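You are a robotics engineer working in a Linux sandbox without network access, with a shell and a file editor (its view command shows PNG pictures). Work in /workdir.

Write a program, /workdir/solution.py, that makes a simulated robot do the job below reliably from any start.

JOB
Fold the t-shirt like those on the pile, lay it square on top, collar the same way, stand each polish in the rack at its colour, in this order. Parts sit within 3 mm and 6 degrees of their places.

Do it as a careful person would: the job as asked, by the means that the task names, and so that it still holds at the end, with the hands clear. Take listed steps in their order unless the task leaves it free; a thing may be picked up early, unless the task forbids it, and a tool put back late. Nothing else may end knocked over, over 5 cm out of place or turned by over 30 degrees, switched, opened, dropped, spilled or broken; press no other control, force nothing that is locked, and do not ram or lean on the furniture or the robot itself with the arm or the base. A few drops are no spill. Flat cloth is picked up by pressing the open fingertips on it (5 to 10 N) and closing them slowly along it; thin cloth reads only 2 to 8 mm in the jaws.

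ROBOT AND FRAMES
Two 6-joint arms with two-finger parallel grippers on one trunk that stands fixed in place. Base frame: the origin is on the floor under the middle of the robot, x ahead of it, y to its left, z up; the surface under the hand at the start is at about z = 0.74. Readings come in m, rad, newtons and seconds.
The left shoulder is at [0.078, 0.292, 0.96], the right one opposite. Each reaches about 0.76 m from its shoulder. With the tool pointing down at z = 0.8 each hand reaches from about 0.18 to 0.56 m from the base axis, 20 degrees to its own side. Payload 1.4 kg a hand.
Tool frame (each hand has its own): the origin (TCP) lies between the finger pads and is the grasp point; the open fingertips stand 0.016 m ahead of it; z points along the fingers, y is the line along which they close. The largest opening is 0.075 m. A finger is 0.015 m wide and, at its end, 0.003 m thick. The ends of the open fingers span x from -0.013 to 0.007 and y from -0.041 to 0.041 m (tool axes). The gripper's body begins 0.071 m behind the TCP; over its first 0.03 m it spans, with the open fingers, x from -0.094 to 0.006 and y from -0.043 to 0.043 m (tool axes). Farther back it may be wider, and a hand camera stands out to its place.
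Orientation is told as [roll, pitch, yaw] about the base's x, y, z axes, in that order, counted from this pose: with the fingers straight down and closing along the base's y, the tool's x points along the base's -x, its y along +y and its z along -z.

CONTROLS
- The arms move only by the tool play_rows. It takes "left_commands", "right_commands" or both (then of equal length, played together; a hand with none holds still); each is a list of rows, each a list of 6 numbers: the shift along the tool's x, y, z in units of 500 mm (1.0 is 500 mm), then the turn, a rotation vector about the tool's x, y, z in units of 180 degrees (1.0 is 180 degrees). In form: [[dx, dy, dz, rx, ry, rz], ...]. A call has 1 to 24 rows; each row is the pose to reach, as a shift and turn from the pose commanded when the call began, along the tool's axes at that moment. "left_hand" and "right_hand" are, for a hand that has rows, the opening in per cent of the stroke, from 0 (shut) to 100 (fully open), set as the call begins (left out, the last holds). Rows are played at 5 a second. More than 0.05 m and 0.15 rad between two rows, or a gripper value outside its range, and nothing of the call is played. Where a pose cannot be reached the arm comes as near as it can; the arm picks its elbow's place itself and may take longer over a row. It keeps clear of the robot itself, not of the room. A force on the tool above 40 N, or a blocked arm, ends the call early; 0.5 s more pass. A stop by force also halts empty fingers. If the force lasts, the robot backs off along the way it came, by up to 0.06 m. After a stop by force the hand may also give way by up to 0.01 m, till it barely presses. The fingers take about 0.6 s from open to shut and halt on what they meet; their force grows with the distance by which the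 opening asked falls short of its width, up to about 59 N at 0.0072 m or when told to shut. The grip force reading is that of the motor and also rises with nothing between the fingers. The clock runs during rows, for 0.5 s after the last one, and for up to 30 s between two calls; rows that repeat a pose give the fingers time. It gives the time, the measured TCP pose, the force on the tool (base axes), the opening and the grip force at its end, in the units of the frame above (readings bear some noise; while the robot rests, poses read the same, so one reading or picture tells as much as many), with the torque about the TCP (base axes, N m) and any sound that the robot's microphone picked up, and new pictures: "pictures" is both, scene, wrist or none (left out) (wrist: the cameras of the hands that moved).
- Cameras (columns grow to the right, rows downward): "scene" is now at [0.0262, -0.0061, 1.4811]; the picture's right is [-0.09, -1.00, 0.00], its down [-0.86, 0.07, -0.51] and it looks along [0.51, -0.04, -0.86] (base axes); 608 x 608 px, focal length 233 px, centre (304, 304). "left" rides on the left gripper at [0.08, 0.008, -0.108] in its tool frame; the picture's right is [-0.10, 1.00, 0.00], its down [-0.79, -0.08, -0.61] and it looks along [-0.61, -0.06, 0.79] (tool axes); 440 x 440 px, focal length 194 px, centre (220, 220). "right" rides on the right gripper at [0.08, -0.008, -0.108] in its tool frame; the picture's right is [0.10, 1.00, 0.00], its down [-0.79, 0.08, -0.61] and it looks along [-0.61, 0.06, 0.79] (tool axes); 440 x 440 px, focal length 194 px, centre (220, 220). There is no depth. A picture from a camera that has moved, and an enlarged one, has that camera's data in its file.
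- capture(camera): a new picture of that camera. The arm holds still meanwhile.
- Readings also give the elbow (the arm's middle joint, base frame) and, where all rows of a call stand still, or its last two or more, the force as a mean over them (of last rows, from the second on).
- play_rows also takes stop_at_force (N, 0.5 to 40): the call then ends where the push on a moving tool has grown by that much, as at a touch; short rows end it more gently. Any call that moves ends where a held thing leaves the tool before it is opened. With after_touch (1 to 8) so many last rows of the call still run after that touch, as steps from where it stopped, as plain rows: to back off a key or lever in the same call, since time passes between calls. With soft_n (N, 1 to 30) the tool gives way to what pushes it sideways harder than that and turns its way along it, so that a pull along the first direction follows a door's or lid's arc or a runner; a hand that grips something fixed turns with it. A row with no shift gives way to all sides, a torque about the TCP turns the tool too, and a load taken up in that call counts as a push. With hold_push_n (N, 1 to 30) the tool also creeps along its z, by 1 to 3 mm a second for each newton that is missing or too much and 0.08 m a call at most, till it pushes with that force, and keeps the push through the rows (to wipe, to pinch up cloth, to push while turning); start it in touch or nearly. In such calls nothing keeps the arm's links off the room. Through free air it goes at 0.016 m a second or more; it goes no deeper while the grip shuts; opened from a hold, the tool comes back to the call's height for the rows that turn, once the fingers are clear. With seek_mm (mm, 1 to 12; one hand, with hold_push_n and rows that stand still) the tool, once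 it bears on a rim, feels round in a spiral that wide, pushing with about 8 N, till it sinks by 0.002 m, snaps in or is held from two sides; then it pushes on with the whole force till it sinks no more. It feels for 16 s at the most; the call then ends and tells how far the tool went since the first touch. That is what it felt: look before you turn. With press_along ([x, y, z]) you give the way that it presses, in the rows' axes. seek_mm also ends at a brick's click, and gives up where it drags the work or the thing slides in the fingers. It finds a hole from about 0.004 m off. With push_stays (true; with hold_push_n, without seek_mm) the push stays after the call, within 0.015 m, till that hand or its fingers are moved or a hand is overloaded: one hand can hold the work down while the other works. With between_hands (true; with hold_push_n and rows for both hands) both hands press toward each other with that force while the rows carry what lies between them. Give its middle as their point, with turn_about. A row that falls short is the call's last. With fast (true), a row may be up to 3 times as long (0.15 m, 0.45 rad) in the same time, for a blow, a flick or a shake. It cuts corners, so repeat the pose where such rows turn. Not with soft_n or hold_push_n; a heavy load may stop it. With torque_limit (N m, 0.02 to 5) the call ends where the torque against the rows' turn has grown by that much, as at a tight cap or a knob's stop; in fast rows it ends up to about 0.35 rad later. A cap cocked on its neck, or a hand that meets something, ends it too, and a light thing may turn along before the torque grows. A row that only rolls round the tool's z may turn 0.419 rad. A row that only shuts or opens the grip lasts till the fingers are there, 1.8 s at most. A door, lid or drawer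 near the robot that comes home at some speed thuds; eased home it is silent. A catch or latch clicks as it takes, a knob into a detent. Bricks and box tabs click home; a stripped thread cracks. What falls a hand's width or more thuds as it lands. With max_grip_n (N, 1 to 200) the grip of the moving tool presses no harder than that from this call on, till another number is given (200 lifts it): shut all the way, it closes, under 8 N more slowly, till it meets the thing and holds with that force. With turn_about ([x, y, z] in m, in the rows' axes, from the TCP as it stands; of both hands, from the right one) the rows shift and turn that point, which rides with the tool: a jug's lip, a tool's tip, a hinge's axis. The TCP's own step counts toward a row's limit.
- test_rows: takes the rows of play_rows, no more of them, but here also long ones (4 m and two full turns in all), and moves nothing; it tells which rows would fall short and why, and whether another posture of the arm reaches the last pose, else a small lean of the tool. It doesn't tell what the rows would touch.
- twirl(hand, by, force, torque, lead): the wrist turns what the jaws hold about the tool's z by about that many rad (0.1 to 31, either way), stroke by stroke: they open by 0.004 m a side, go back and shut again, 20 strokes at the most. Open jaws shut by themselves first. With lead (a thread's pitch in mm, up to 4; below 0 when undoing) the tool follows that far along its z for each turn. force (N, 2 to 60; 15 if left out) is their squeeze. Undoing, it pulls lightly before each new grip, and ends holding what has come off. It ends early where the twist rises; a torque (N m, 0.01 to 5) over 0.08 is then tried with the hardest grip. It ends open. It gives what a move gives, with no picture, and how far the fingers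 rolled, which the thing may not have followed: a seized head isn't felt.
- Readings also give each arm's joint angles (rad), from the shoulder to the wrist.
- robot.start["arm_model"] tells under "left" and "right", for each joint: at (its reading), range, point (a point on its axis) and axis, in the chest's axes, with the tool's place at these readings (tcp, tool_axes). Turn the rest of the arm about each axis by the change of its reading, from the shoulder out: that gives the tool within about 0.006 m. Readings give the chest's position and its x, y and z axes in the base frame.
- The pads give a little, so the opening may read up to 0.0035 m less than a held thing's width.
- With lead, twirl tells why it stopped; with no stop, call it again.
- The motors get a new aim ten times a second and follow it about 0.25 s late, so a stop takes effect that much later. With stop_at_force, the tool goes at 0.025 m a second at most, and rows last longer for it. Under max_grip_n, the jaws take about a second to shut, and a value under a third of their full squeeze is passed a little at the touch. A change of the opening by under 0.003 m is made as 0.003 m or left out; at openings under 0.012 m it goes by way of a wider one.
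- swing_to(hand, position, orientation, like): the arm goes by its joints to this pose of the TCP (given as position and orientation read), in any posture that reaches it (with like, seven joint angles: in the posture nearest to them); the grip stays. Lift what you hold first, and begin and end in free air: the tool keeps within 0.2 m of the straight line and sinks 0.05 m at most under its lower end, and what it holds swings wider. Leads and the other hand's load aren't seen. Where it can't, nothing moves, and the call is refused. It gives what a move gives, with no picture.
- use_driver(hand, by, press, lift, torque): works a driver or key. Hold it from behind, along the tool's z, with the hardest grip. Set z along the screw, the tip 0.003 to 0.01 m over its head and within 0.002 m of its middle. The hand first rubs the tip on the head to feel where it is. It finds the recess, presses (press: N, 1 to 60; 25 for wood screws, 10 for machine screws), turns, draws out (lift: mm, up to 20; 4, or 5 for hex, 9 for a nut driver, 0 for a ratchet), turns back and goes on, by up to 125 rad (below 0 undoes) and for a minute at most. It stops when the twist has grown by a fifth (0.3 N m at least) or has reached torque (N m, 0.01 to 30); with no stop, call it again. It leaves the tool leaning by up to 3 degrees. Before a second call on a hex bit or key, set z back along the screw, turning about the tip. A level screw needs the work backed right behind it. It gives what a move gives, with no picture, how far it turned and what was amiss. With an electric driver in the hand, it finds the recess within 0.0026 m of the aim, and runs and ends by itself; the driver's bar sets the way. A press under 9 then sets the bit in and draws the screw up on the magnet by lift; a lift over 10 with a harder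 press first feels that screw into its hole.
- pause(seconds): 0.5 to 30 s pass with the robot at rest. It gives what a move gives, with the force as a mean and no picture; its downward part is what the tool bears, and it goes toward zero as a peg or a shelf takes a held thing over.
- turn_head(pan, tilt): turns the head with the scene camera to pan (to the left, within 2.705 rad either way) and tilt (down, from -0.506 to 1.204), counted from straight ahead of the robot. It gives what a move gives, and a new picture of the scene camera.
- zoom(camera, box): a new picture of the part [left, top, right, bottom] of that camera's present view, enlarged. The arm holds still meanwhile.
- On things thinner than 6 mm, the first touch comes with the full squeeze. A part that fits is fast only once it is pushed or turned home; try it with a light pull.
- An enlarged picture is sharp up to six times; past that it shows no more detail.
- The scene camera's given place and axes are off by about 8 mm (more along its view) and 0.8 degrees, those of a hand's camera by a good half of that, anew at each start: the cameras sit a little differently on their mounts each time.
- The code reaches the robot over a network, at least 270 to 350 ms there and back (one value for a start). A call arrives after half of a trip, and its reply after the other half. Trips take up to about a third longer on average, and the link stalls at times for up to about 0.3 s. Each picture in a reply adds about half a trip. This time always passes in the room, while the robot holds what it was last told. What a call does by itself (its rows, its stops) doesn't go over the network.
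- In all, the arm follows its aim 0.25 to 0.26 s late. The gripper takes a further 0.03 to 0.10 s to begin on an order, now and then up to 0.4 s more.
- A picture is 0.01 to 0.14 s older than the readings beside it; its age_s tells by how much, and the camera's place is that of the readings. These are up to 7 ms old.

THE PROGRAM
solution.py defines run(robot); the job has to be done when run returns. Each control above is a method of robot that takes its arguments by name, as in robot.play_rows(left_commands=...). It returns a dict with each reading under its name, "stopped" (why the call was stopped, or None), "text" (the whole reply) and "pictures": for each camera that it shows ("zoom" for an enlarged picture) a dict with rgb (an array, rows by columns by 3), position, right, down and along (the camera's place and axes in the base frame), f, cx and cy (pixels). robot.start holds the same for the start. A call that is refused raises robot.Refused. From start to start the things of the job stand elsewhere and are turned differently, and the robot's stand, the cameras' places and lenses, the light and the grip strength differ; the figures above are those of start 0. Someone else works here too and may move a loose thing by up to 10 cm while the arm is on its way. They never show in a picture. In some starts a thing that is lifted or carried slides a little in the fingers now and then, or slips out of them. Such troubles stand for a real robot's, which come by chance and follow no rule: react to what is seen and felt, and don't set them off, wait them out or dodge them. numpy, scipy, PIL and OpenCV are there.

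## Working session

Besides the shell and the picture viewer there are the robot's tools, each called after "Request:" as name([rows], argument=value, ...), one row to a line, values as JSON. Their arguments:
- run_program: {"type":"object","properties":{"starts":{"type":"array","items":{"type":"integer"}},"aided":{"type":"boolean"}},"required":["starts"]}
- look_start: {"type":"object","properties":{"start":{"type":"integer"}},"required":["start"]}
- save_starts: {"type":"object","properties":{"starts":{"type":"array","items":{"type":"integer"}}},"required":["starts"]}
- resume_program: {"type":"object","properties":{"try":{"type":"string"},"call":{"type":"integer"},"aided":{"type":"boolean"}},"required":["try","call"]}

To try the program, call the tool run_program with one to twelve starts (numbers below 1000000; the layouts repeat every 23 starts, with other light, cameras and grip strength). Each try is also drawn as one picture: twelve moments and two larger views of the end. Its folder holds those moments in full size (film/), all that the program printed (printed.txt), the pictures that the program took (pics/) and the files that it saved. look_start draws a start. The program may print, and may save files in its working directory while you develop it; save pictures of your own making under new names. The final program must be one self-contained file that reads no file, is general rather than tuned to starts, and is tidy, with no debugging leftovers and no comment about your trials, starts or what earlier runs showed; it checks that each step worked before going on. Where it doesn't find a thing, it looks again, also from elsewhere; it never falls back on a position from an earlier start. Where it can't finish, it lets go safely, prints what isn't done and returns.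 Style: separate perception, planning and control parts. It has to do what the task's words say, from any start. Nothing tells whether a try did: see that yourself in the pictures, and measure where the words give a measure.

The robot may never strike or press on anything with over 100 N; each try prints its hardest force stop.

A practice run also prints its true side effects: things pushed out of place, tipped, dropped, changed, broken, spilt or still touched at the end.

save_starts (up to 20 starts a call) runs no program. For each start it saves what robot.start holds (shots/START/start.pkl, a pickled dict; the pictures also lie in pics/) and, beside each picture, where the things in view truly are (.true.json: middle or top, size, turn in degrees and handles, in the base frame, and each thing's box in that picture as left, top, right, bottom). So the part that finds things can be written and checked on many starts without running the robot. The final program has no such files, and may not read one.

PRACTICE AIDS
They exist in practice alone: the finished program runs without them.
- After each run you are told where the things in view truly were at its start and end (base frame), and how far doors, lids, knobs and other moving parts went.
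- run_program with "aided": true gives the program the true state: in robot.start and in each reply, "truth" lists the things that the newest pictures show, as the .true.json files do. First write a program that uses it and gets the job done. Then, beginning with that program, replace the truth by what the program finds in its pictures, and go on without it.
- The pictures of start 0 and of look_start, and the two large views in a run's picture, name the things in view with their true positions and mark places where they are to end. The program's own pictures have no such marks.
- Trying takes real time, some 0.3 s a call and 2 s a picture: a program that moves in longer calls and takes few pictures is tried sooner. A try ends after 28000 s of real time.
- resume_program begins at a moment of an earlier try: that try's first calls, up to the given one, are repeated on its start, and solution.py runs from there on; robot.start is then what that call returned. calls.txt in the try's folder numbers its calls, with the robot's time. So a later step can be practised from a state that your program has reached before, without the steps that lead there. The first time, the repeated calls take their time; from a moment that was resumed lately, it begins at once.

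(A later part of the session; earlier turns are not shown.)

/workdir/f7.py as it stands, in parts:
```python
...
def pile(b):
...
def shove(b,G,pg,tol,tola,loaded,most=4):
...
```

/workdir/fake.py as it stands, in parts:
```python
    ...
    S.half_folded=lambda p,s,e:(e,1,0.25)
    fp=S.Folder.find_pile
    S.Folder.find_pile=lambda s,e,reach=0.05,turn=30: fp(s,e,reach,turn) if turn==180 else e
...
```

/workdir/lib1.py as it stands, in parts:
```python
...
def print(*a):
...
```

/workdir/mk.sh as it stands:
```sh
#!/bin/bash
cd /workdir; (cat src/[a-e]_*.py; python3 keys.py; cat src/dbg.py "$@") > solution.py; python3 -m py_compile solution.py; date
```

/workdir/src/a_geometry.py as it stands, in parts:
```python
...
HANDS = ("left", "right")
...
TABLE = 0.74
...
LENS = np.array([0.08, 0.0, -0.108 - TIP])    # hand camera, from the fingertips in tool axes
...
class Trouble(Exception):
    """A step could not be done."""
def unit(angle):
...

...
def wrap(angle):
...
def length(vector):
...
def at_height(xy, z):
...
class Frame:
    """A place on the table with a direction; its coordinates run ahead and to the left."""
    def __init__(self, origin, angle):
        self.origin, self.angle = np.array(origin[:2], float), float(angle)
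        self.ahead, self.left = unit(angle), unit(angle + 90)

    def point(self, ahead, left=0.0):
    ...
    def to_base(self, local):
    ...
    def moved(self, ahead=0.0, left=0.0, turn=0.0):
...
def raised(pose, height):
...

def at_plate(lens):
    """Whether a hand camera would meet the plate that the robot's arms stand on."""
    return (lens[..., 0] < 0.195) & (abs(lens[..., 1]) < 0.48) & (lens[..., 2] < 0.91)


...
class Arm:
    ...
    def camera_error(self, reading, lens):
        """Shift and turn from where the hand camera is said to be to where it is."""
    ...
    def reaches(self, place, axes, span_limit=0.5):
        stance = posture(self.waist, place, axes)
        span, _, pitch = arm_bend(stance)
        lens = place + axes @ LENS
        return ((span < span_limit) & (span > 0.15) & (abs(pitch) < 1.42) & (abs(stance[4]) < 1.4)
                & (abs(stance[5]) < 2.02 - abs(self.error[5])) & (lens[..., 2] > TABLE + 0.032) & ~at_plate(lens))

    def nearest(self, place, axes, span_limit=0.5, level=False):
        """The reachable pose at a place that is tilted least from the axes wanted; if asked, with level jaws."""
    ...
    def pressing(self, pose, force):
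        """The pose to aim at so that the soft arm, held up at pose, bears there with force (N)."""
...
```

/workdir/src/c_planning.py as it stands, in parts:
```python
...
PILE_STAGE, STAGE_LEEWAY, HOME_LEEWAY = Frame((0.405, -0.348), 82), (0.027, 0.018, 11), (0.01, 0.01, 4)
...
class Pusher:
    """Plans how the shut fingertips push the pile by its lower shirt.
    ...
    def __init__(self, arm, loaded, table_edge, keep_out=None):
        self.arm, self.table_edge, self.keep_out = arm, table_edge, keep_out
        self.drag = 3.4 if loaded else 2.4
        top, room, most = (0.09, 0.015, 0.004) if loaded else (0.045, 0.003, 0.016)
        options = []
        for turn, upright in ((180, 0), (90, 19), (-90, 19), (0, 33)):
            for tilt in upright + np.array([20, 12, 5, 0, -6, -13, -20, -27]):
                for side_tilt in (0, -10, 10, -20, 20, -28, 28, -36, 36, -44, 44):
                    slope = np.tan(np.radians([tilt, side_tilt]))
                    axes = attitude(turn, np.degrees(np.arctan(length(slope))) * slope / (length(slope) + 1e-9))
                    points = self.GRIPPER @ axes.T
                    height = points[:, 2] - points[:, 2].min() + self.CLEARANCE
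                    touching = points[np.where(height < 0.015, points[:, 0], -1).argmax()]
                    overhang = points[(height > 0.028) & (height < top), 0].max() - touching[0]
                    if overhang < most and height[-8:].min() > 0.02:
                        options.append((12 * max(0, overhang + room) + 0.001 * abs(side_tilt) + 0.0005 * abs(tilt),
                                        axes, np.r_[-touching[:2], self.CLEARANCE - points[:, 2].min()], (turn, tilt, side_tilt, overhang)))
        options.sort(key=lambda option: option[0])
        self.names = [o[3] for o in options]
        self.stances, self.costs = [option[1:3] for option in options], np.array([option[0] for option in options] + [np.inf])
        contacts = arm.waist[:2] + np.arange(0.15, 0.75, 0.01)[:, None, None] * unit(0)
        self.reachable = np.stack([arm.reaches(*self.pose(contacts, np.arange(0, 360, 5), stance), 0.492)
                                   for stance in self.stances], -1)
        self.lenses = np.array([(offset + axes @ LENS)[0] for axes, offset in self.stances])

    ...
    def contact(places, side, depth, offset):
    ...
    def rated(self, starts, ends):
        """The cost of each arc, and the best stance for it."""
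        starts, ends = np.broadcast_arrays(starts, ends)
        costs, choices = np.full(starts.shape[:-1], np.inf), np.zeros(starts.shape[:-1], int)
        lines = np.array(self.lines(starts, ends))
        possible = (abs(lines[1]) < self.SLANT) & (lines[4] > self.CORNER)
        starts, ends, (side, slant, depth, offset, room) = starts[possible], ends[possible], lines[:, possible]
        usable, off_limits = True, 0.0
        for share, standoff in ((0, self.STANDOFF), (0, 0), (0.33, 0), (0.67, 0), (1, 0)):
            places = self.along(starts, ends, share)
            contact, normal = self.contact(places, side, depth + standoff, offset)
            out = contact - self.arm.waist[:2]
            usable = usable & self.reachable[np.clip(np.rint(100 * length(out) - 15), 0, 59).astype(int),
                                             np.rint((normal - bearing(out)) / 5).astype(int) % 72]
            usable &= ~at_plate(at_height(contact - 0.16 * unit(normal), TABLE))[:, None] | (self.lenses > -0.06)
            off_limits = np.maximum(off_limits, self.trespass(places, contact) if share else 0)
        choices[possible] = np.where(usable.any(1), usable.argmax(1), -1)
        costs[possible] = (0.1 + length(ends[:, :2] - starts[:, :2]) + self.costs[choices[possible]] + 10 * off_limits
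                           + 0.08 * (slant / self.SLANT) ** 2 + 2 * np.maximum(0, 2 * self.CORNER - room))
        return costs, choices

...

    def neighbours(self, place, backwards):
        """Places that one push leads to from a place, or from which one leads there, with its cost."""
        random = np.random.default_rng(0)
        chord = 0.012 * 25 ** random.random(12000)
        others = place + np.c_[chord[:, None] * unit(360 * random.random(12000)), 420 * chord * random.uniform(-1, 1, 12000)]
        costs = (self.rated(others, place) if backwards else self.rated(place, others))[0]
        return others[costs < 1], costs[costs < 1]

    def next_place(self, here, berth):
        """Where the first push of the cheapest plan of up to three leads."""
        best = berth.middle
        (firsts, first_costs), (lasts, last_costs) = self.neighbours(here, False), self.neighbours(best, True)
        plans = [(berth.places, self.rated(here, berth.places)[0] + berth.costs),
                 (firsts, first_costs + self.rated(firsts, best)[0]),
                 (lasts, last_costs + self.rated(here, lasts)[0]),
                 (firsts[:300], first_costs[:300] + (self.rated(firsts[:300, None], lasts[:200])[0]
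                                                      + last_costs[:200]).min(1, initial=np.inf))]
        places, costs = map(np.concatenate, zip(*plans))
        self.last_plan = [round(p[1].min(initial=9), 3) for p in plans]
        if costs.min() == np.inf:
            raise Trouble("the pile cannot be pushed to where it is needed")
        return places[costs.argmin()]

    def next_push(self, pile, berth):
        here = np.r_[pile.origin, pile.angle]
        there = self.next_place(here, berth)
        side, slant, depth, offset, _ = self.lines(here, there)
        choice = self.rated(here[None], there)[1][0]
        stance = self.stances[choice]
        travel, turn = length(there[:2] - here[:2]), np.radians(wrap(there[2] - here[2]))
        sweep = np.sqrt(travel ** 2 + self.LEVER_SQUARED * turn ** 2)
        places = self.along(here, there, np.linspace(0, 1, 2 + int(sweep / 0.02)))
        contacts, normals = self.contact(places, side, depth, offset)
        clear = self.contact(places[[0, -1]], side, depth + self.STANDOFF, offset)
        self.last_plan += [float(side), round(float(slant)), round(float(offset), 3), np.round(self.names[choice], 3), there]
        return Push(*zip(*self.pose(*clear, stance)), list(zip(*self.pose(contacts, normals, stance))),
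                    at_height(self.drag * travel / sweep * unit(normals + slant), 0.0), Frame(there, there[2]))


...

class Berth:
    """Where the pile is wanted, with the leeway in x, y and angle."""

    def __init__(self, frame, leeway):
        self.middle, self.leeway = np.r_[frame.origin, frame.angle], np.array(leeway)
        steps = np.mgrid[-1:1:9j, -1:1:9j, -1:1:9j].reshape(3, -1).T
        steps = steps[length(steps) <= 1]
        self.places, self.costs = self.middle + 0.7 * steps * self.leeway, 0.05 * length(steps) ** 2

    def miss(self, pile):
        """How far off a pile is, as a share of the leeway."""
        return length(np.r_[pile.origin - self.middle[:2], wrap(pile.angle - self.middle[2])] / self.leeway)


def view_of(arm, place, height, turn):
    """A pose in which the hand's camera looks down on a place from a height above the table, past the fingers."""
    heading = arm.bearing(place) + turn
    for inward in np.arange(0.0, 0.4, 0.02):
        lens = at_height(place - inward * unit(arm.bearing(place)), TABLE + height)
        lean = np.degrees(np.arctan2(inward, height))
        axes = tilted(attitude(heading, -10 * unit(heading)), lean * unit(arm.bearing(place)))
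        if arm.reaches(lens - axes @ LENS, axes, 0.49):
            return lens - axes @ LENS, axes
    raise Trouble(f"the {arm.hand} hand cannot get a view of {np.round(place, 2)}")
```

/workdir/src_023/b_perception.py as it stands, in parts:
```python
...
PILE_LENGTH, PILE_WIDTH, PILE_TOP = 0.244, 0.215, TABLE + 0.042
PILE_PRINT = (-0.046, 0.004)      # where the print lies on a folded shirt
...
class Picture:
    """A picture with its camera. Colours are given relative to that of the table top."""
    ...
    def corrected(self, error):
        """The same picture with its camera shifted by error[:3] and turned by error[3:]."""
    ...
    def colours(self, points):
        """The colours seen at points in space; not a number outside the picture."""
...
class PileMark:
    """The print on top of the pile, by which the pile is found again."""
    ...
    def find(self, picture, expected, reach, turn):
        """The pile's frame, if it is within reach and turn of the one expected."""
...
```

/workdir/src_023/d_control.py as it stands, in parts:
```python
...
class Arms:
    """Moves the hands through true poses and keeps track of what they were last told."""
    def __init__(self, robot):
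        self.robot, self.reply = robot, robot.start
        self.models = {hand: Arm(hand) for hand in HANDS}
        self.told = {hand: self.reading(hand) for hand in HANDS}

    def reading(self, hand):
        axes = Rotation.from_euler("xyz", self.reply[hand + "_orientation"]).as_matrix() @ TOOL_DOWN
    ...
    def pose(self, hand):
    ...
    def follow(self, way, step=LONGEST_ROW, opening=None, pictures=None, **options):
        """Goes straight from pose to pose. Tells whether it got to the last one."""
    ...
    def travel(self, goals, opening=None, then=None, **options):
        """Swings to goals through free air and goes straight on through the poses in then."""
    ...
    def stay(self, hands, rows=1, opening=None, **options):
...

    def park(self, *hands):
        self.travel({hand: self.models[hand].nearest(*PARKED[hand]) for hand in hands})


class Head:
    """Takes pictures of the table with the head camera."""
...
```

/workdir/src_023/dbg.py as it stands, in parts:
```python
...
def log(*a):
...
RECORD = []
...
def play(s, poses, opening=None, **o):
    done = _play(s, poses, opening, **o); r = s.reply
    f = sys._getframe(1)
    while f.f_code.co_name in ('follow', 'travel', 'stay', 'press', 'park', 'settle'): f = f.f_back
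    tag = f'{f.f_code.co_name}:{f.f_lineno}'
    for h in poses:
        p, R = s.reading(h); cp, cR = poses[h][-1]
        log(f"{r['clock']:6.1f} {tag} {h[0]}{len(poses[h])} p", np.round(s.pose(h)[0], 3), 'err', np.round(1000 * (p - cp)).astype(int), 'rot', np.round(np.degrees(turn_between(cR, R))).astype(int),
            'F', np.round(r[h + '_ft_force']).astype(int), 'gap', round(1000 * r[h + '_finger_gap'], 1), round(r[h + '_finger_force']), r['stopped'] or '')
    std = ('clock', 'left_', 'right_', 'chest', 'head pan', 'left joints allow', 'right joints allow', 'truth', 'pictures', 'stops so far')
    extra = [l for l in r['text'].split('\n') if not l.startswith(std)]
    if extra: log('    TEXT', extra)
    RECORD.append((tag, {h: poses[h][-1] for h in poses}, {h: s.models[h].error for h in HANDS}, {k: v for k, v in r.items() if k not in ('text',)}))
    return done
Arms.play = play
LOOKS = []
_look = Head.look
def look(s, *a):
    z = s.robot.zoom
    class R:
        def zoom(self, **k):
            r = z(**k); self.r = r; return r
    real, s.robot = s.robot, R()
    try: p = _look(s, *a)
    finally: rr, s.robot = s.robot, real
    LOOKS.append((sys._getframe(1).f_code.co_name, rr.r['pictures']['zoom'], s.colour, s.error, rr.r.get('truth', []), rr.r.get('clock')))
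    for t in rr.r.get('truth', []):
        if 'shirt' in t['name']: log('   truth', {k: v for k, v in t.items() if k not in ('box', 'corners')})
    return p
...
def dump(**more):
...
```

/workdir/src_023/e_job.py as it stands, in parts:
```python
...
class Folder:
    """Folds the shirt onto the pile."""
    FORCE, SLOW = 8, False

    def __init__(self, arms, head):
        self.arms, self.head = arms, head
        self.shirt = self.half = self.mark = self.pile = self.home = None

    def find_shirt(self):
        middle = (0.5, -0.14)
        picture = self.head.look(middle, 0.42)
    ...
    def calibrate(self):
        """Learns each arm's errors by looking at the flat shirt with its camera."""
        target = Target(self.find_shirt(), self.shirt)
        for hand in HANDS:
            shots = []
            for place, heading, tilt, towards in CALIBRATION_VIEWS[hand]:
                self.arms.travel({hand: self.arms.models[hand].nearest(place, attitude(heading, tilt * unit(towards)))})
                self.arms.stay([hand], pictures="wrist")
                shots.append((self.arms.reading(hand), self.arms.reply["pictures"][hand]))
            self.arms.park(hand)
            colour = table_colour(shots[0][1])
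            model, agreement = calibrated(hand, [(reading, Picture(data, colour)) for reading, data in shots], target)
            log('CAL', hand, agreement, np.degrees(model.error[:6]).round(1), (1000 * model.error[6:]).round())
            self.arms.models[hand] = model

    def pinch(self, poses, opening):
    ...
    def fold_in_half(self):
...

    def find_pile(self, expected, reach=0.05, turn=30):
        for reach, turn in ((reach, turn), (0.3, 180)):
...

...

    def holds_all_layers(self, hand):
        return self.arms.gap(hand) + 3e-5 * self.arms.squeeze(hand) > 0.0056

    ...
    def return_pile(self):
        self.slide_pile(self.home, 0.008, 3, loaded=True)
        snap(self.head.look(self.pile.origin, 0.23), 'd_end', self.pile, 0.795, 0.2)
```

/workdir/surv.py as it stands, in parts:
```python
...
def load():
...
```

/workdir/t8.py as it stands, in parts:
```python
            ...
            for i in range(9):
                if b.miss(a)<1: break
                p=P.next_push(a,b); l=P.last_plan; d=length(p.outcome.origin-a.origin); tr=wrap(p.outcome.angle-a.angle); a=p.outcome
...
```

```bash
cd /workdir && python3 - <<'EOF'
s = open('src/c_planning.py').read()
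a = s.index('    def neighbours'); b = s.index('    def next_push')
s = s[:a] + '''    def neighbours(self, place, backwards):
        """Places that one push leads to from a place, or from which one leads there."""
        chord = 0.012 * 25 ** self.random.random(12000)
        others = place + np.c_[chord[:, None] * unit(360 * self.random.random(12000)),
                               420 * chord * self.random.uniform(-1, 1, 12000)]
        return others[(self.rated(others, place) if backwards else self.rated(place, others))[0] < 1]

    def improved(self, here, plans, berth):
        """The cost and the first place of the best plan that is found round some with equally many pushes."""
        for spread in (0.02, 0.012, 0.007, 0.004, 0.002, 0.0):
            miss = berth.miss(plans[:, -1])
            costs = self.rated(np.insert(plans[:, :-1], 0, here, 1), plans)[0].sum(1) + np.where(miss < 0.6, 0.1 * miss, np.inf)
            best = plans[costs.argsort()[:30]]
            steps = self.random.normal(size=(60,) + best.shape) * (spread, spread, 400 * spread)
            plans = np.concatenate([best, *(best + steps * (self.random.random(steps.shape[:-1] + (1,)) < 0.7))])
        return costs.min(), best[0, 0]

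    def next_place(self, here, berth):
        """Where the first push of the cheapest plan of up to three leads."""
        firsts, lasts = self.neighbours(here, False), self.neighbours(berth.middle, True)
        ends = berth.middle + self.random.uniform(-0.6, 0.6, (1000, 1, 3)) * berth.leeway
        halfway = np.concatenate([firsts, lasts, [here]])[:, None]
        detours = np.stack(np.broadcast_arrays(np.r_[firsts[:200], [here]][:, None], np.r_[lasts[:150], [here]]), 2)
        options = [self.improved(here, plans, berth) for plans in (
            ends, np.insert(halfway, 1, berth.middle, 1), np.insert(detours.reshape(-1, 2, 3), 2, berth.middle, 1))]
        cost, place = min(options, key=lambda option: option[0])
        self.last_plan = [round(o[0], 3) for o in options] + [9]
        if cost == np.inf:
            raise Trouble("the pile cannot be pushed to where it is needed")
        return place

''' + s[b:]
a = s.index('class Berth'); b = s.index('def view_of')
s = s[:a] + '''class Berth:
    """Where the pile is wanted, with the leeway in x, y and angle."""

    def __init__(self, frame, leeway):
        self.middle, self.leeway = frame.row, np.array(leeway)

    def miss(self, places):
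        """How far off places are, as a share of the leeway."""
        return length(wrap(places - self.middle) / self.leeway)


''' + s[b:]
s = s.replace("here = np.r_[pile.origin, pile.angle]", "here = pile.row")
s = s.replace("self.drag = 3.4 if loaded else 2.4", "self.drag, self.random = 3.4 if loaded else 2.4, np.random.default_rng(0)")
s = s.replace("self.lenses = np.array([(offset + axes @ LENS)[0] for axes, offset in self.stances])", "self.lenses = np.array([(offset + axes @ LENS)[:2] for axes, offset in self.stances]).T")
s = s.replace("            usable &= ~at_plate(at_height(contact - 0.16 * unit(normal), TABLE))[:, None] | (self.lenses > -0.06)\n",
"            usable &= ~at_plate(contact[:, :1] + unit(-normal) @ self.lenses, contact[:, 1:] + unit(90 - normal) @ self.lenses, TABLE)\n")
open('src/c_planning.py', 'w').write(s)
s = open('src/a_geometry.py').read()
s = s.replace('''def at_plate(lens):''', 'def at_plate(x, y, z):').replace("(lens[..., 0] < 0.195) & (abs(lens[..., 1]) < 0.48) & (lens[..., 2] < 0.91)", "(x < 0.21) & (abs(y) < 0.49) & (z < 0.92)")
s = s.replace("& (lens[..., 2] > TABLE + 0.032) & ~at_plate(lens))", "& (lens[..., 2] > TABLE + 0.032)\n                & ~at_plate(*np.moveaxis(lens, -1, 0)))")
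s = s.replace("        self.ahead, self.left = unit(angle), unit(angle + 90)\n", "        self.ahead, self.left, self.row = unit(angle), unit(angle + 90), np.r_[self.origin, angle]\n")
open('src/a_geometry.py', 'w').write(s)
EOF
sed -i 's/b.miss(a)<1/b.miss(a.row)<1/' t8.py; ./mk.sh x4.py >/dev/null; python3 t8.py | cut -c1-170
```

```text
0 F(0.4720,-0.5700,5.0) 0.234
     | 0.83 s90 f6 -2°0.02 [180,0,-44]0 | 0.63 s90 f-25 79°0.22 [180,-20,-44]14
     | 0.76 s180 f15 -36°0.13 [180,20,10]-7 | 0.38 s270 f20 -41°0.13 [90,39,0]-7
1 F(0.4250,-0.5690,-12.0) 0.184
     | 0.54 s90 f-25 91°0.23 [180,0,-44]0
     | 0.95 s0 f28 -30°0.10 [180,20,0]-7 | 0.59 s270 f-15 -63°0.32 [180,20,0]-7
2 F(0.4170,-0.5610,-3.0) 0.234
     | 0.55 s90 f-34 83°0.22 [180,-6,-36]4
     | 0.86 s180 f27 -61°0.16 [180,12,28]-4 | 0.34 s270 f28 -24°0.07 [180,20,0]-7
3 F(0.4400,-0.5970,-6.0) 0.234
     | 0.60 s90 f-30 88°0.25 [180,-13,-44]9
     | 0.83 s180 f23 -52°0.16 [180,20,28]-5 | 0.36 s270 f22 -36°0.12 [180,20,0]-7!!
4 F(0.4320,-0.6160,-15.0) 0.184
     | 0.63 s90 f-26 94°0.27 [180,-13,-44]9
     | 0.86 s180 f21 -54°0.16 [180,20,28]-5 | 0.38 s270 f23 -43°0.13 [180,20,0]-7
5 F(0.4550,-0.5780,-29.0) 0.184
     | 0.74 s270 f2 4°0.02 [180,12,0]-4 | 0.62 s90 f-19 107°0.25 [180,-13,-44]9
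     | 0.95 s0 f24 -24°0.08 [180,20,0]-7 | 0.62 s270 f-5 -87°0.31 [180,20,28]-5
6 F(0.4000,-0.5620,-18.0) 0.184
     | 0.58 s90 f-32 98°0.22 [180,-6,-36]4
     | 0.98 s0 f31 -34°0.11 [180,20,0]-7!! | 0.60 s270 f-14 -66°0.32 [180,20,0]-7
7 F(0.4060,-0.5630,23.0) 0.184
     | 0.63 s180 f-21 25°0.09 [180,5,20]-2 | 0.37 s0 f5 34°0.25 [180,12,-10]-4
     | 0.69 s180 f13 -41°0.17 [180,20,10]-7 | 0.29 s270 f9 -17°0.07 [90,39,-10]-8
8 F(0.4370,-0.6200,2.0) 0.234
     | 0.85 s90 f-2 -7°0.04 [180,-6,-44]4 | 0.59 s90 f-30 87°0.24 [180,-13,-44]9
     | 0.77 s180 f14 -41°0.16 [180,20,10]-7 | 0.38 s270 f11 -39°0.14 [90,39,0]-7
9 F(0.5245,-0.5805,-19.3) 0.234
     | 0.95 s270 f-31 -1°0.06 [180,12,28]-4 | 0.69 s90 f-16 101°0.28 [180,-20,-44]14
     | 0.91 s0 f21 -22°0.08 [180,20,0]-7 | 0.60 s270 f1 -79°0.34 [180,20,28]-5
10 F(0.4460,-0.4910,8.0) 0.234
     | 0.60 s90 f-30 70°0.17 [180,0,-44]0 | 0.14 s180 f-3 4°0.02 [180,12,0]-4
     | 0.81 s180 f24 -56°0.18 [180,20,28]-5 | 0.34 s0 f8 -18°0.09 [180,20,20]-5!!
11 F(0.4820,-0.5740,31.0) 0.184
     | 0.72 s180 f-24 31°0.10 [180,12,44]-4 | 0.42 s0 f14 20°0.27 [180,12,-36]-4
     | 0.70 s180 f18 -26°0.12 [180,20,0]-7 | 0.35 s270 f-4 -25°0.13 [90,39,-10]-8
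12 F(0.4020,-0.5610,2.0) 0.184
     | 0.63 s90 f-28 66°0.18 [180,0,-44]0 | 0.20 s0 f-19 11°0.04 [180,12,0]-4
     | 0.81 s180 f27 -74°0.23 [180,12,28]-4 | 0.28 s0 f-4 -6°0.07 [180,20,0]-7
13 F(0.4340,-0.4880,4.0) 0.234
     | 0.66 s270 f5 3°0.03 [180,12,0]-4 | 0.53 s90 f-33 75°0.17 [180,-6,-44]4
     | 0.83 s180 f24 -57°0.19 [180,20,28]-5 | 0.35 s0 f16 -21°0.08 [180,20,28]-5!!
14 F(0.5082,-0.5621,-9.7) 0.234
     | 0.88 s270 f-24 -3°0.05 [180,12,20]-4 | 0.66 s90 f-19 95°0.27 [180,-20,-44]14
     | 0.89 s0 f19 -18°0.07 [180,20,0]-7 | 0.59 s270 f-6 -74°0.30 [180,20,20]-5
15 F(0.4100,-0.5410,-13.0) 0.184
     | 0.65 s90 f-31 92°0.22 [180,0,-44]0 | 0.14 s180 f7 3°0.02 [180,12,0]-4
     | 0.96 s0 f32 -34°0.11 [180,20,0]-7!! | 0.58 s270 f-14 -61°0.30 [180,20,0]-7
16 F(0.3930,-0.5300,-12.0) 0.184
     | 0.69 s270 f10 0°0.03 [180,12,0]-4 | 0.55 s90 f-34 89°0.21 [180,0,-36]0
     | 0.93 s180 f26 -83°0.21 [180,12,36]-4 | 0.35 s0 f14 -11°0.07 [180,20,36]-5!!
17 F(0.4800,-0.5700,2.0) 0.234
     | 0.78 s90 f-24 76°0.25 [180,-20,-44]14 | 0.14 s180 f-6 4°0.02 [180,12,0]-4
     | 0.78 s180 f16 -36°0.13 [180,20,10]-7 | 0.41 s270 f22 -44°0.13 [90,39,10]-7
18 F(0.4180,-0.5420,4.0) 0.184
     | 0.56 s90 f-34 73°0.20 [180,-6,-36]4
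     | 0.81 s180 f22 -65°0.22 [180,12,20]-4 | 0.31 s0 f-1 -13°0.08 [180,20,10]-7
19 F(0.4450,-0.5460,10.0) 0.234
     | 0.62 s90 f-34 71°0.20 [180,-20,-36]13
     | 0.76 s180 f11 -37°0.13 [180,20,10]-7 | 0.37 s270 f20 -35°0.10 [90,39,0]-7
20 F(0.3970,-0.5370,4.0) 0.184
     | 0.64 s90 f-33 68°0.16 [180,0,-44]0 | 0.17 s0 f-20 10°0.04 [180,12,0]-4
     | 0.78 s180 f23 -66°0.22 [180,12,20]-4 | 0.28 s0 f6 -12°0.06 [180,20,0]-7
21 F(0.3520,-0.5040,-1.0) 0.184
     | 0.74 s270 f-7 8°0.04 [180,12,0]-4 | 0.59 s90 f-15 41°0.14 [180,5,-36]-2 | 0.28 s0 f-30 34°0.11 [180,12,0]-4
     | 0.83 s0 f1 -4°0.02 [180,20,0]-7 | 0.60 s180 f34 -79°0.19 [180,5,28]-2
22 F(0.4440,-0.5560,-4.0) 0.184
     | 0.58 s90 f-28 85°0.21 [180,-13,-36]8
     | 0.86 s180 f20 -49°0.14 [180,20,28]-5 | 0.40 s270 f29 -37°0.10 [180,20,0]-7
0.1261134147644043 1.5061726570129395 81
```

```bash
cd /workdir && python3 - <<'EOF'
s = open('src/e_job.py').read()
a = s.index('    def find_pile'); b = s.index('    def holds_all_layers')
s = s[:a] + '''    def search_pile(self):
        """Looks for the pile all over its side of the table."""
        self.arms.park("right")
        middle = Frame((0.45, -0.5), 0)
        pile = self.mark.find(self.head.look(middle.origin, 0.36), middle, 0.2, 180)
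        log('SEARCH', pile, self.mark.likeness)
        if pile is None:
            raise Trouble("the pile is not in sight")
        return pile

    def find_pile(self, expected):
        """Looks down on the pile with the right hand's camera."""
        for attempt in range(3):
            picture = self.arms.look("right", view_of(self.arms.models["right"], expected.to_base(self.mark.offset), 0.33, 100))
            pile = self.mark.find(picture, expected, 0.07, 36)
            log('PILE', pile, 'expected', expected, self.mark.likeness)
            if pile and length(pile.origin - expected.origin) < 0.05:
                return pile
            expected = pile or self.search_pile()
        return expected

    def push(self, push):
        model = self.arms.models["right"]
        self.arms.travel({"right": model.nearest(*raised(push.before, 0.11))}, 0.0, max_grip_n=20,
                         then={"right": [raised(push.before, 0.015)]})
        self.arms.follow({"right": [push.before, push.poses[0]]}, 0.02)
        self.arms.shove("right", push.poses, push.forces)
        RECORD[-1][3]['push'] = push, self.pile, self.plan
        self.arms.follow({"right": [push.after, model.nearest(*raised(push.after, 0.12))]}, 0.035)

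    def slide_pile(self, berth, loaded):
        keep_out = None if loaded else self.half.moved(-PILE_LENGTH / 2 - 0.01)
        pusher = Pusher(self.arms.models["right"], loaded, self.shirt.frame.origin[0] - 0.03, keep_out)
        pusher.drag = getattr(self, 'drag', pusher.drag)
        for _ in range(6):
            if berth.miss(self.pile.row) < 1:
                return
            push = pusher.next_push(self.pile, berth)
            log('PLAN', *pusher.last_plan); self.plan = pusher.last_plan
            self.push(push)
            self.pile = self.find_pile(push.outcome)

    def fetch_pile(self):
        self.mark = PileMark(self.shirt.pattern, PILE_TOP - 0.003, PILE_PRINT)
        self.home = self.pile = self.find_pile(self.search_pile())
        self.slide_pile(Berth(PILE_STAGE, STAGE_LEEWAY), loaded=False)

''' + s[b:]
s = s.replace("self.slide_pile(self.home, 0.008, 3, loaded=True)", "self.slide_pile(Berth(self.home, HOME_LEEWAY), loaded=True)")
s = s.replace("            self.arms.models[hand] = model\n", "            self.arms.models[hand], self.arms.colours[hand] = model, colour\n")
s = s.replace("FORCE, SLOW = 8, False", "FORCE, SLOW = 8, True")
open('src/e_job.py', 'w').write(s)
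s = open('src/d_control.py').read()
s = s.replace("        self.told = {hand: self.reading(hand) for hand in HANDS}\n", "        self.told = {hand: self.reading(hand) for hand in HANDS}\n        self.colours = {}\n")
s = s.replace('''    def park(self, *hands):''', '''    def shove(self, hand, poses, forces):
        """Goes through poses against these forces (N), and makes up for what the arm lags behind."""
        model, lag, half = self.models[hand], np.zeros(3), (len(poses) + 1) // 2
        for part in (range(half), range(half, len(poses)), [-1], [-1]):
            aims = [model.pressing((poses[i][0] + lag, poses[i][1]), forces[i]) for i in part]
            if not self.follow({hand: aims}, 0.025):
                return
            short = poses[part[-1]][0] - self.pose(hand)[0]
            log('SHORT', (1000 * short).round(1), (1000 * lag).round(1))
            if part[-1] in (-1, len(poses) - 1) and length(short) < 0.0025:
                return
            lag = np.clip(lag + 0.8 * short, -0.02, 0.02)

    def look(self, hand, pose=None):
        """A picture from the hand's camera, taken at a pose or where the hand is."""
        if pose:
            self.travel({hand: pose})
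        self.stay([hand], pictures="wrist")
        picture = Picture(self.reply["pictures"][hand], self.colours[hand])
        return picture.corrected(self.models[hand].camera_error(self.reading(hand), picture.position))

    def park(self, *hands):''')
open('src/d_control.py', 'w').write(s)
s = open('src/dbg.py').read()
s = s.replace("    if extra: log('    TEXT', extra)\n", """    if extra: log('    TEXT', extra)
    if o.get('pictures'):
        for t in r.get('truth', []):
            if t['name'].startswith('folded'): log('   truth', t['centre'], t['yaw'] + 90)
""")
s = s.replace("'press', 'park', 'settle')", "'press', 'park', 'look')")
s = s.replace("""        if 'shirt' in t['name']: log('   truth', {k: v for k, v in t.items() if k not in ('box', 'corners')})""",
"""        if t['name'].startswith('folded'): log('   truth', t['centre'], t['yaw'] + 90)""")
open('src/dbg.py', 'w').write(s)
EOF
cat > x4.py <<'EOF'
def run(robot):
    try:
        arms = Arms(robot); arms.park(*HANDS); head = Head(robot); f = Folder(arms, head)
        f.calibrate(); f.find_shirt(); f.fold_in_half(); f.drag = 2.4; f.fetch_pile()
        f.slide_pile(Berth(f.home, HOME_LEEWAY), loaded=True)
    except Exception: log(traceback.format_exc()); print(traceback.format_exc()[-300:])
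    dump()
EOF
./mk.sh x4.py; sed -i 's/^    fp=S.Folder.find_pile/    S.Folder.find_pile=lambda s,e: (s.arms.look("right",S.view_of(s.arms.models["right"],e.origin,0.33,100)),e)[1]/; /S.Folder.find_pile=lambda s,e,reach/d' fake.py; python3 fake.py 0 9 6 10 21 11 2>&1 | cut -c1-200
```

```text
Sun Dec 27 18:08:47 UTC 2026
start 0
  t 135.7 right 3 (array([ 0.541, -0.412,  0.78 ]), array([ 0.51, -0.03,  1.37,  0.46,  1.38, -0.37,  0.81]), np.float64(0.919))
  t 140.8 right 3 (array([ 0.323, -0.335,  0.763]), array([ 0.18,  0.35,  0.34,  2.66, -0.2 , -0.6 ,  0.55]), np.float64(0.859))
  t 143.7 right 3 (array([ 0.348, -0.359,  0.748]), array([ 0.19,  0.22,  0.46,  2.61, -0.34, -0.56,  0.7 ]), np.float64(0.844))
  t 145.2 right 1 (array([ 0.359, -0.359,  0.753]), array([ 0.2 ,  0.22,  0.45,  2.61, -0.37, -0.56,  0.7 ]), np.float64(0.845))
  time 157
start 9
  t 152.1 right 4 (array([ 0.314, -0.128,  0.765]), array([ 0.15,  0.87,  0.3 ,  2.81, -0.5 , -0.23,  1.8 ]), np.float64(0.894))
  t 155.2 right 3 (array([ 0.344, -0.146,  0.75 ]), array([ 0.15,  0.7 ,  0.42,  2.79, -0.62, -0.14,  1.94]), np.float64(0.879))
  t 156.7 right 3 (array([ 0.399, -0.164,  0.755]), array([ 0.19,  0.59,  0.47,  2.62, -0.52, -0.19,  1.92]), np.float64(0.884))
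  time 169
start 6
  t 107.9 right 1 (array([ 0.562, -0.274,  0.748]), array([ 0.51, -0.2 ,  1.43,  0.55,  1.16,  0.77, -0.  ]), np.float64(0.837))
  t 126.0 right 1 (array([ 0.262, -0.303,  0.75 ]), array([ 0.18, -0.59,  0.33,  2.68,  0.27,  0.39, -1.69]), np.float64(0.892))
  t 127.7 right 1 (array([ 0.261, -0.302,  0.75 ]), array([ 0.17, -0.59,  0.33,  2.69,  0.26,  0.39, -1.69]), np.float64(0.892))
  t 128.8 right 4 (array([ 0.237, -0.328,  0.81 ]), array([ 0.19, -0.76,  0.01,  2.64,  0.67,  0.34, -1.52]), np.float64(0.951))
  time 156
start 10
  t 105.9 right 2 (array([ 0.579, -0.26 ,  0.778]), array([ 0.51, -0.17,  1.39,  0.52,  1.15,  0.77, -0.07]), np.float64(0.863))
  t 137.3 right 2 (array([ 0.54, -0.51,  0.78]), array([ 0.51, -0.18,  1.39,  0.47,  1.22, -0.57,  0.64]), np.float64(0.906))
  time 168
start 21
  t 118.3 right 4 (array([ 0.163, -0.342,  0.764]), array([ 0.13, -0.  , -0.1 ,  2.86,  0.61, -0.44, -2.03]), np.float64(0.836))
  t 120.6 right 3 (array([ 0.195, -0.356,  0.749]), array([ 0.16, -0.09,  0.1 ,  2.77,  0.46, -0.46, -1.94]), np.float64(0.821))
  t 122.1 right 3 (array([ 0.248, -0.387,  0.752]), array([ 0.18, -0.2 ,  0.16,  2.66,  0.32, -0.49, -1.7 ]), np.float64(0.824))
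  t 123.6 right 2 (array([ 0.267, -0.404,  0.751]), array([ 0.19, -0.27,  0.2 ,  2.62,  0.23, -0.49, -1.5 ]), np.float64(0.822))
  t 126.2 right 3 (array([ 0.246, -0.408,  0.779]), array([ 0.19, -0.31,  0.05,  2.61,  0.41, -0.48, -1.39]), np.float64(0.851))
  t 170.3 right 1 (array([ 0.478, -0.577,  0.749]), array([ 0.51, -0.34,  1.42,  0.55,  1.18, -0.67,  0.32]), np.float64(0.863))
  t 171.4 right 4 (array([ 0.514, -0.579,  0.809]), array([ 0.52, -0.32,  1.38,  0.38,  1.25, -0.66,  0.3 ]), np.float64(0.91))
  time 178
start 11
  t 135.9 right 1 (array([ 0.519, -0.358,  0.749]), array([ 0.51,  0.05,  1.46,  0.4 ,  1.5 , -0.27,  0.88]), np.float64(0.893))
  t 140.8 right 3 (array([ 0.312, -0.338,  0.764]), array([ 0.17,  0.39,  0.35,  2.69, -0.19, -0.64,  0.67]), np.float64(0.87))
  t 143.7 right 3 (array([ 0.341, -0.358,  0.749]), array([ 0.19,  0.26,  0.47,  2.63, -0.33, -0.6 ,  0.82]), np.float64(0.855))
  t 145.2 right 1 (array([ 0.35 , -0.359,  0.754]), array([ 0.19,  0.26,  0.47,  2.62, -0.36, -0.62,  0.83]), np.float64(0.857))
  time 155
```

```bash
cd /workdir && python3 - <<'EOF'
import pickle
s=pickle.load(open('shots/0/start.pkl','rb'))
m=s['arm_model']['right']
print({k:(v if k!='joints' else [j['range'] for j in v]) for k,v in m.items()} if isinstance(m,dict) else m)
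EOF
grep -h "TEXT" runs/023_start*/log.txt | cut -c1-150 | sed 's/[0-9.]\+/N/g' | sort | uniq -c | sort -rn | head
```

```text
{'at': [0.7573, 0.27245, 0.0, 1.59139, 1.27671, 1.57115, 0.75538], 'range': [[-2.58309, 3.01942], [-1.53589, 2.05949], [0.0, 0.0], [0.03491, 3.05433], [-1.53589, 1.53589], [0.03491, 3.10669], [-2.05949, 2.05949]], 'point': [[0.06, -0.3, -0.0409], [0.0745, -0.2862, 0.0], [0.0745, -0.2862, 0.0], [0.1261, -0.2374, 0.2543], [0.3092, -0.0644, 0.2409], [0.338, -0.0372, 0.167], [0.3093, -0.0643, 0.1316]], 'axis': [[0.0, 0.0, 1.0], [-0.687, 0.7267, 0.0], [0.0, 0.0, 0.0], [-0.687, 0.7267, 0.0], [-0.687, 0.7267, 0.0], [-0.7267, -0.687, -0.0011], [0.001, 0.0005, -1.0]], 'slides': [False, False, False, False, False, False, False], 'tcp': [0.2654, -0.0644, 0.0006], 'tool_axes': [[-1.0, -0.0019, -0.001], [-0.0019, 1.0, 0.0005], [0.001, 0.0005, -1.0]]}
    262     TEXT ['stops so far: N, the hardest at N N']
      9     TEXT ['stops so far: N, the hardest at N N', 'stopped in row N (right hand): the force on the tool passed its limit at N N (the readings are fro
      6     TEXT ["right hand out of reach, approached as far as the arm can: row N (row N: the arm would meet the robot's body; short by N m and N rad)
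      5     TEXT ["right hand out of reach, approached as far as the arm can: row N (row N: the arm would meet the robot's body; short by N m and N ra
      3     TEXT ['stops so far: N']
      1     TEXT ['stops so far: N, the hardest at N N', 'stopped in row N (right hand): the force on the tool passed its limit at N N (the readings are fr
      1     TEXT ['stops so far: N, the hardest at N N', 'stopped in row N (left hand): the force on the tool passed its limit at N N (the readings are from
      1     TEXT ['stops so far: N', 'stopped in row N (left hand): the arm was blocked (hand on something outside); the commanded pose is now the measured o
      1     TEXT ["right hand out of reach, approached as far as the arm can: row N (row N: the arm can't take that pose from this posture; short by N m a
```

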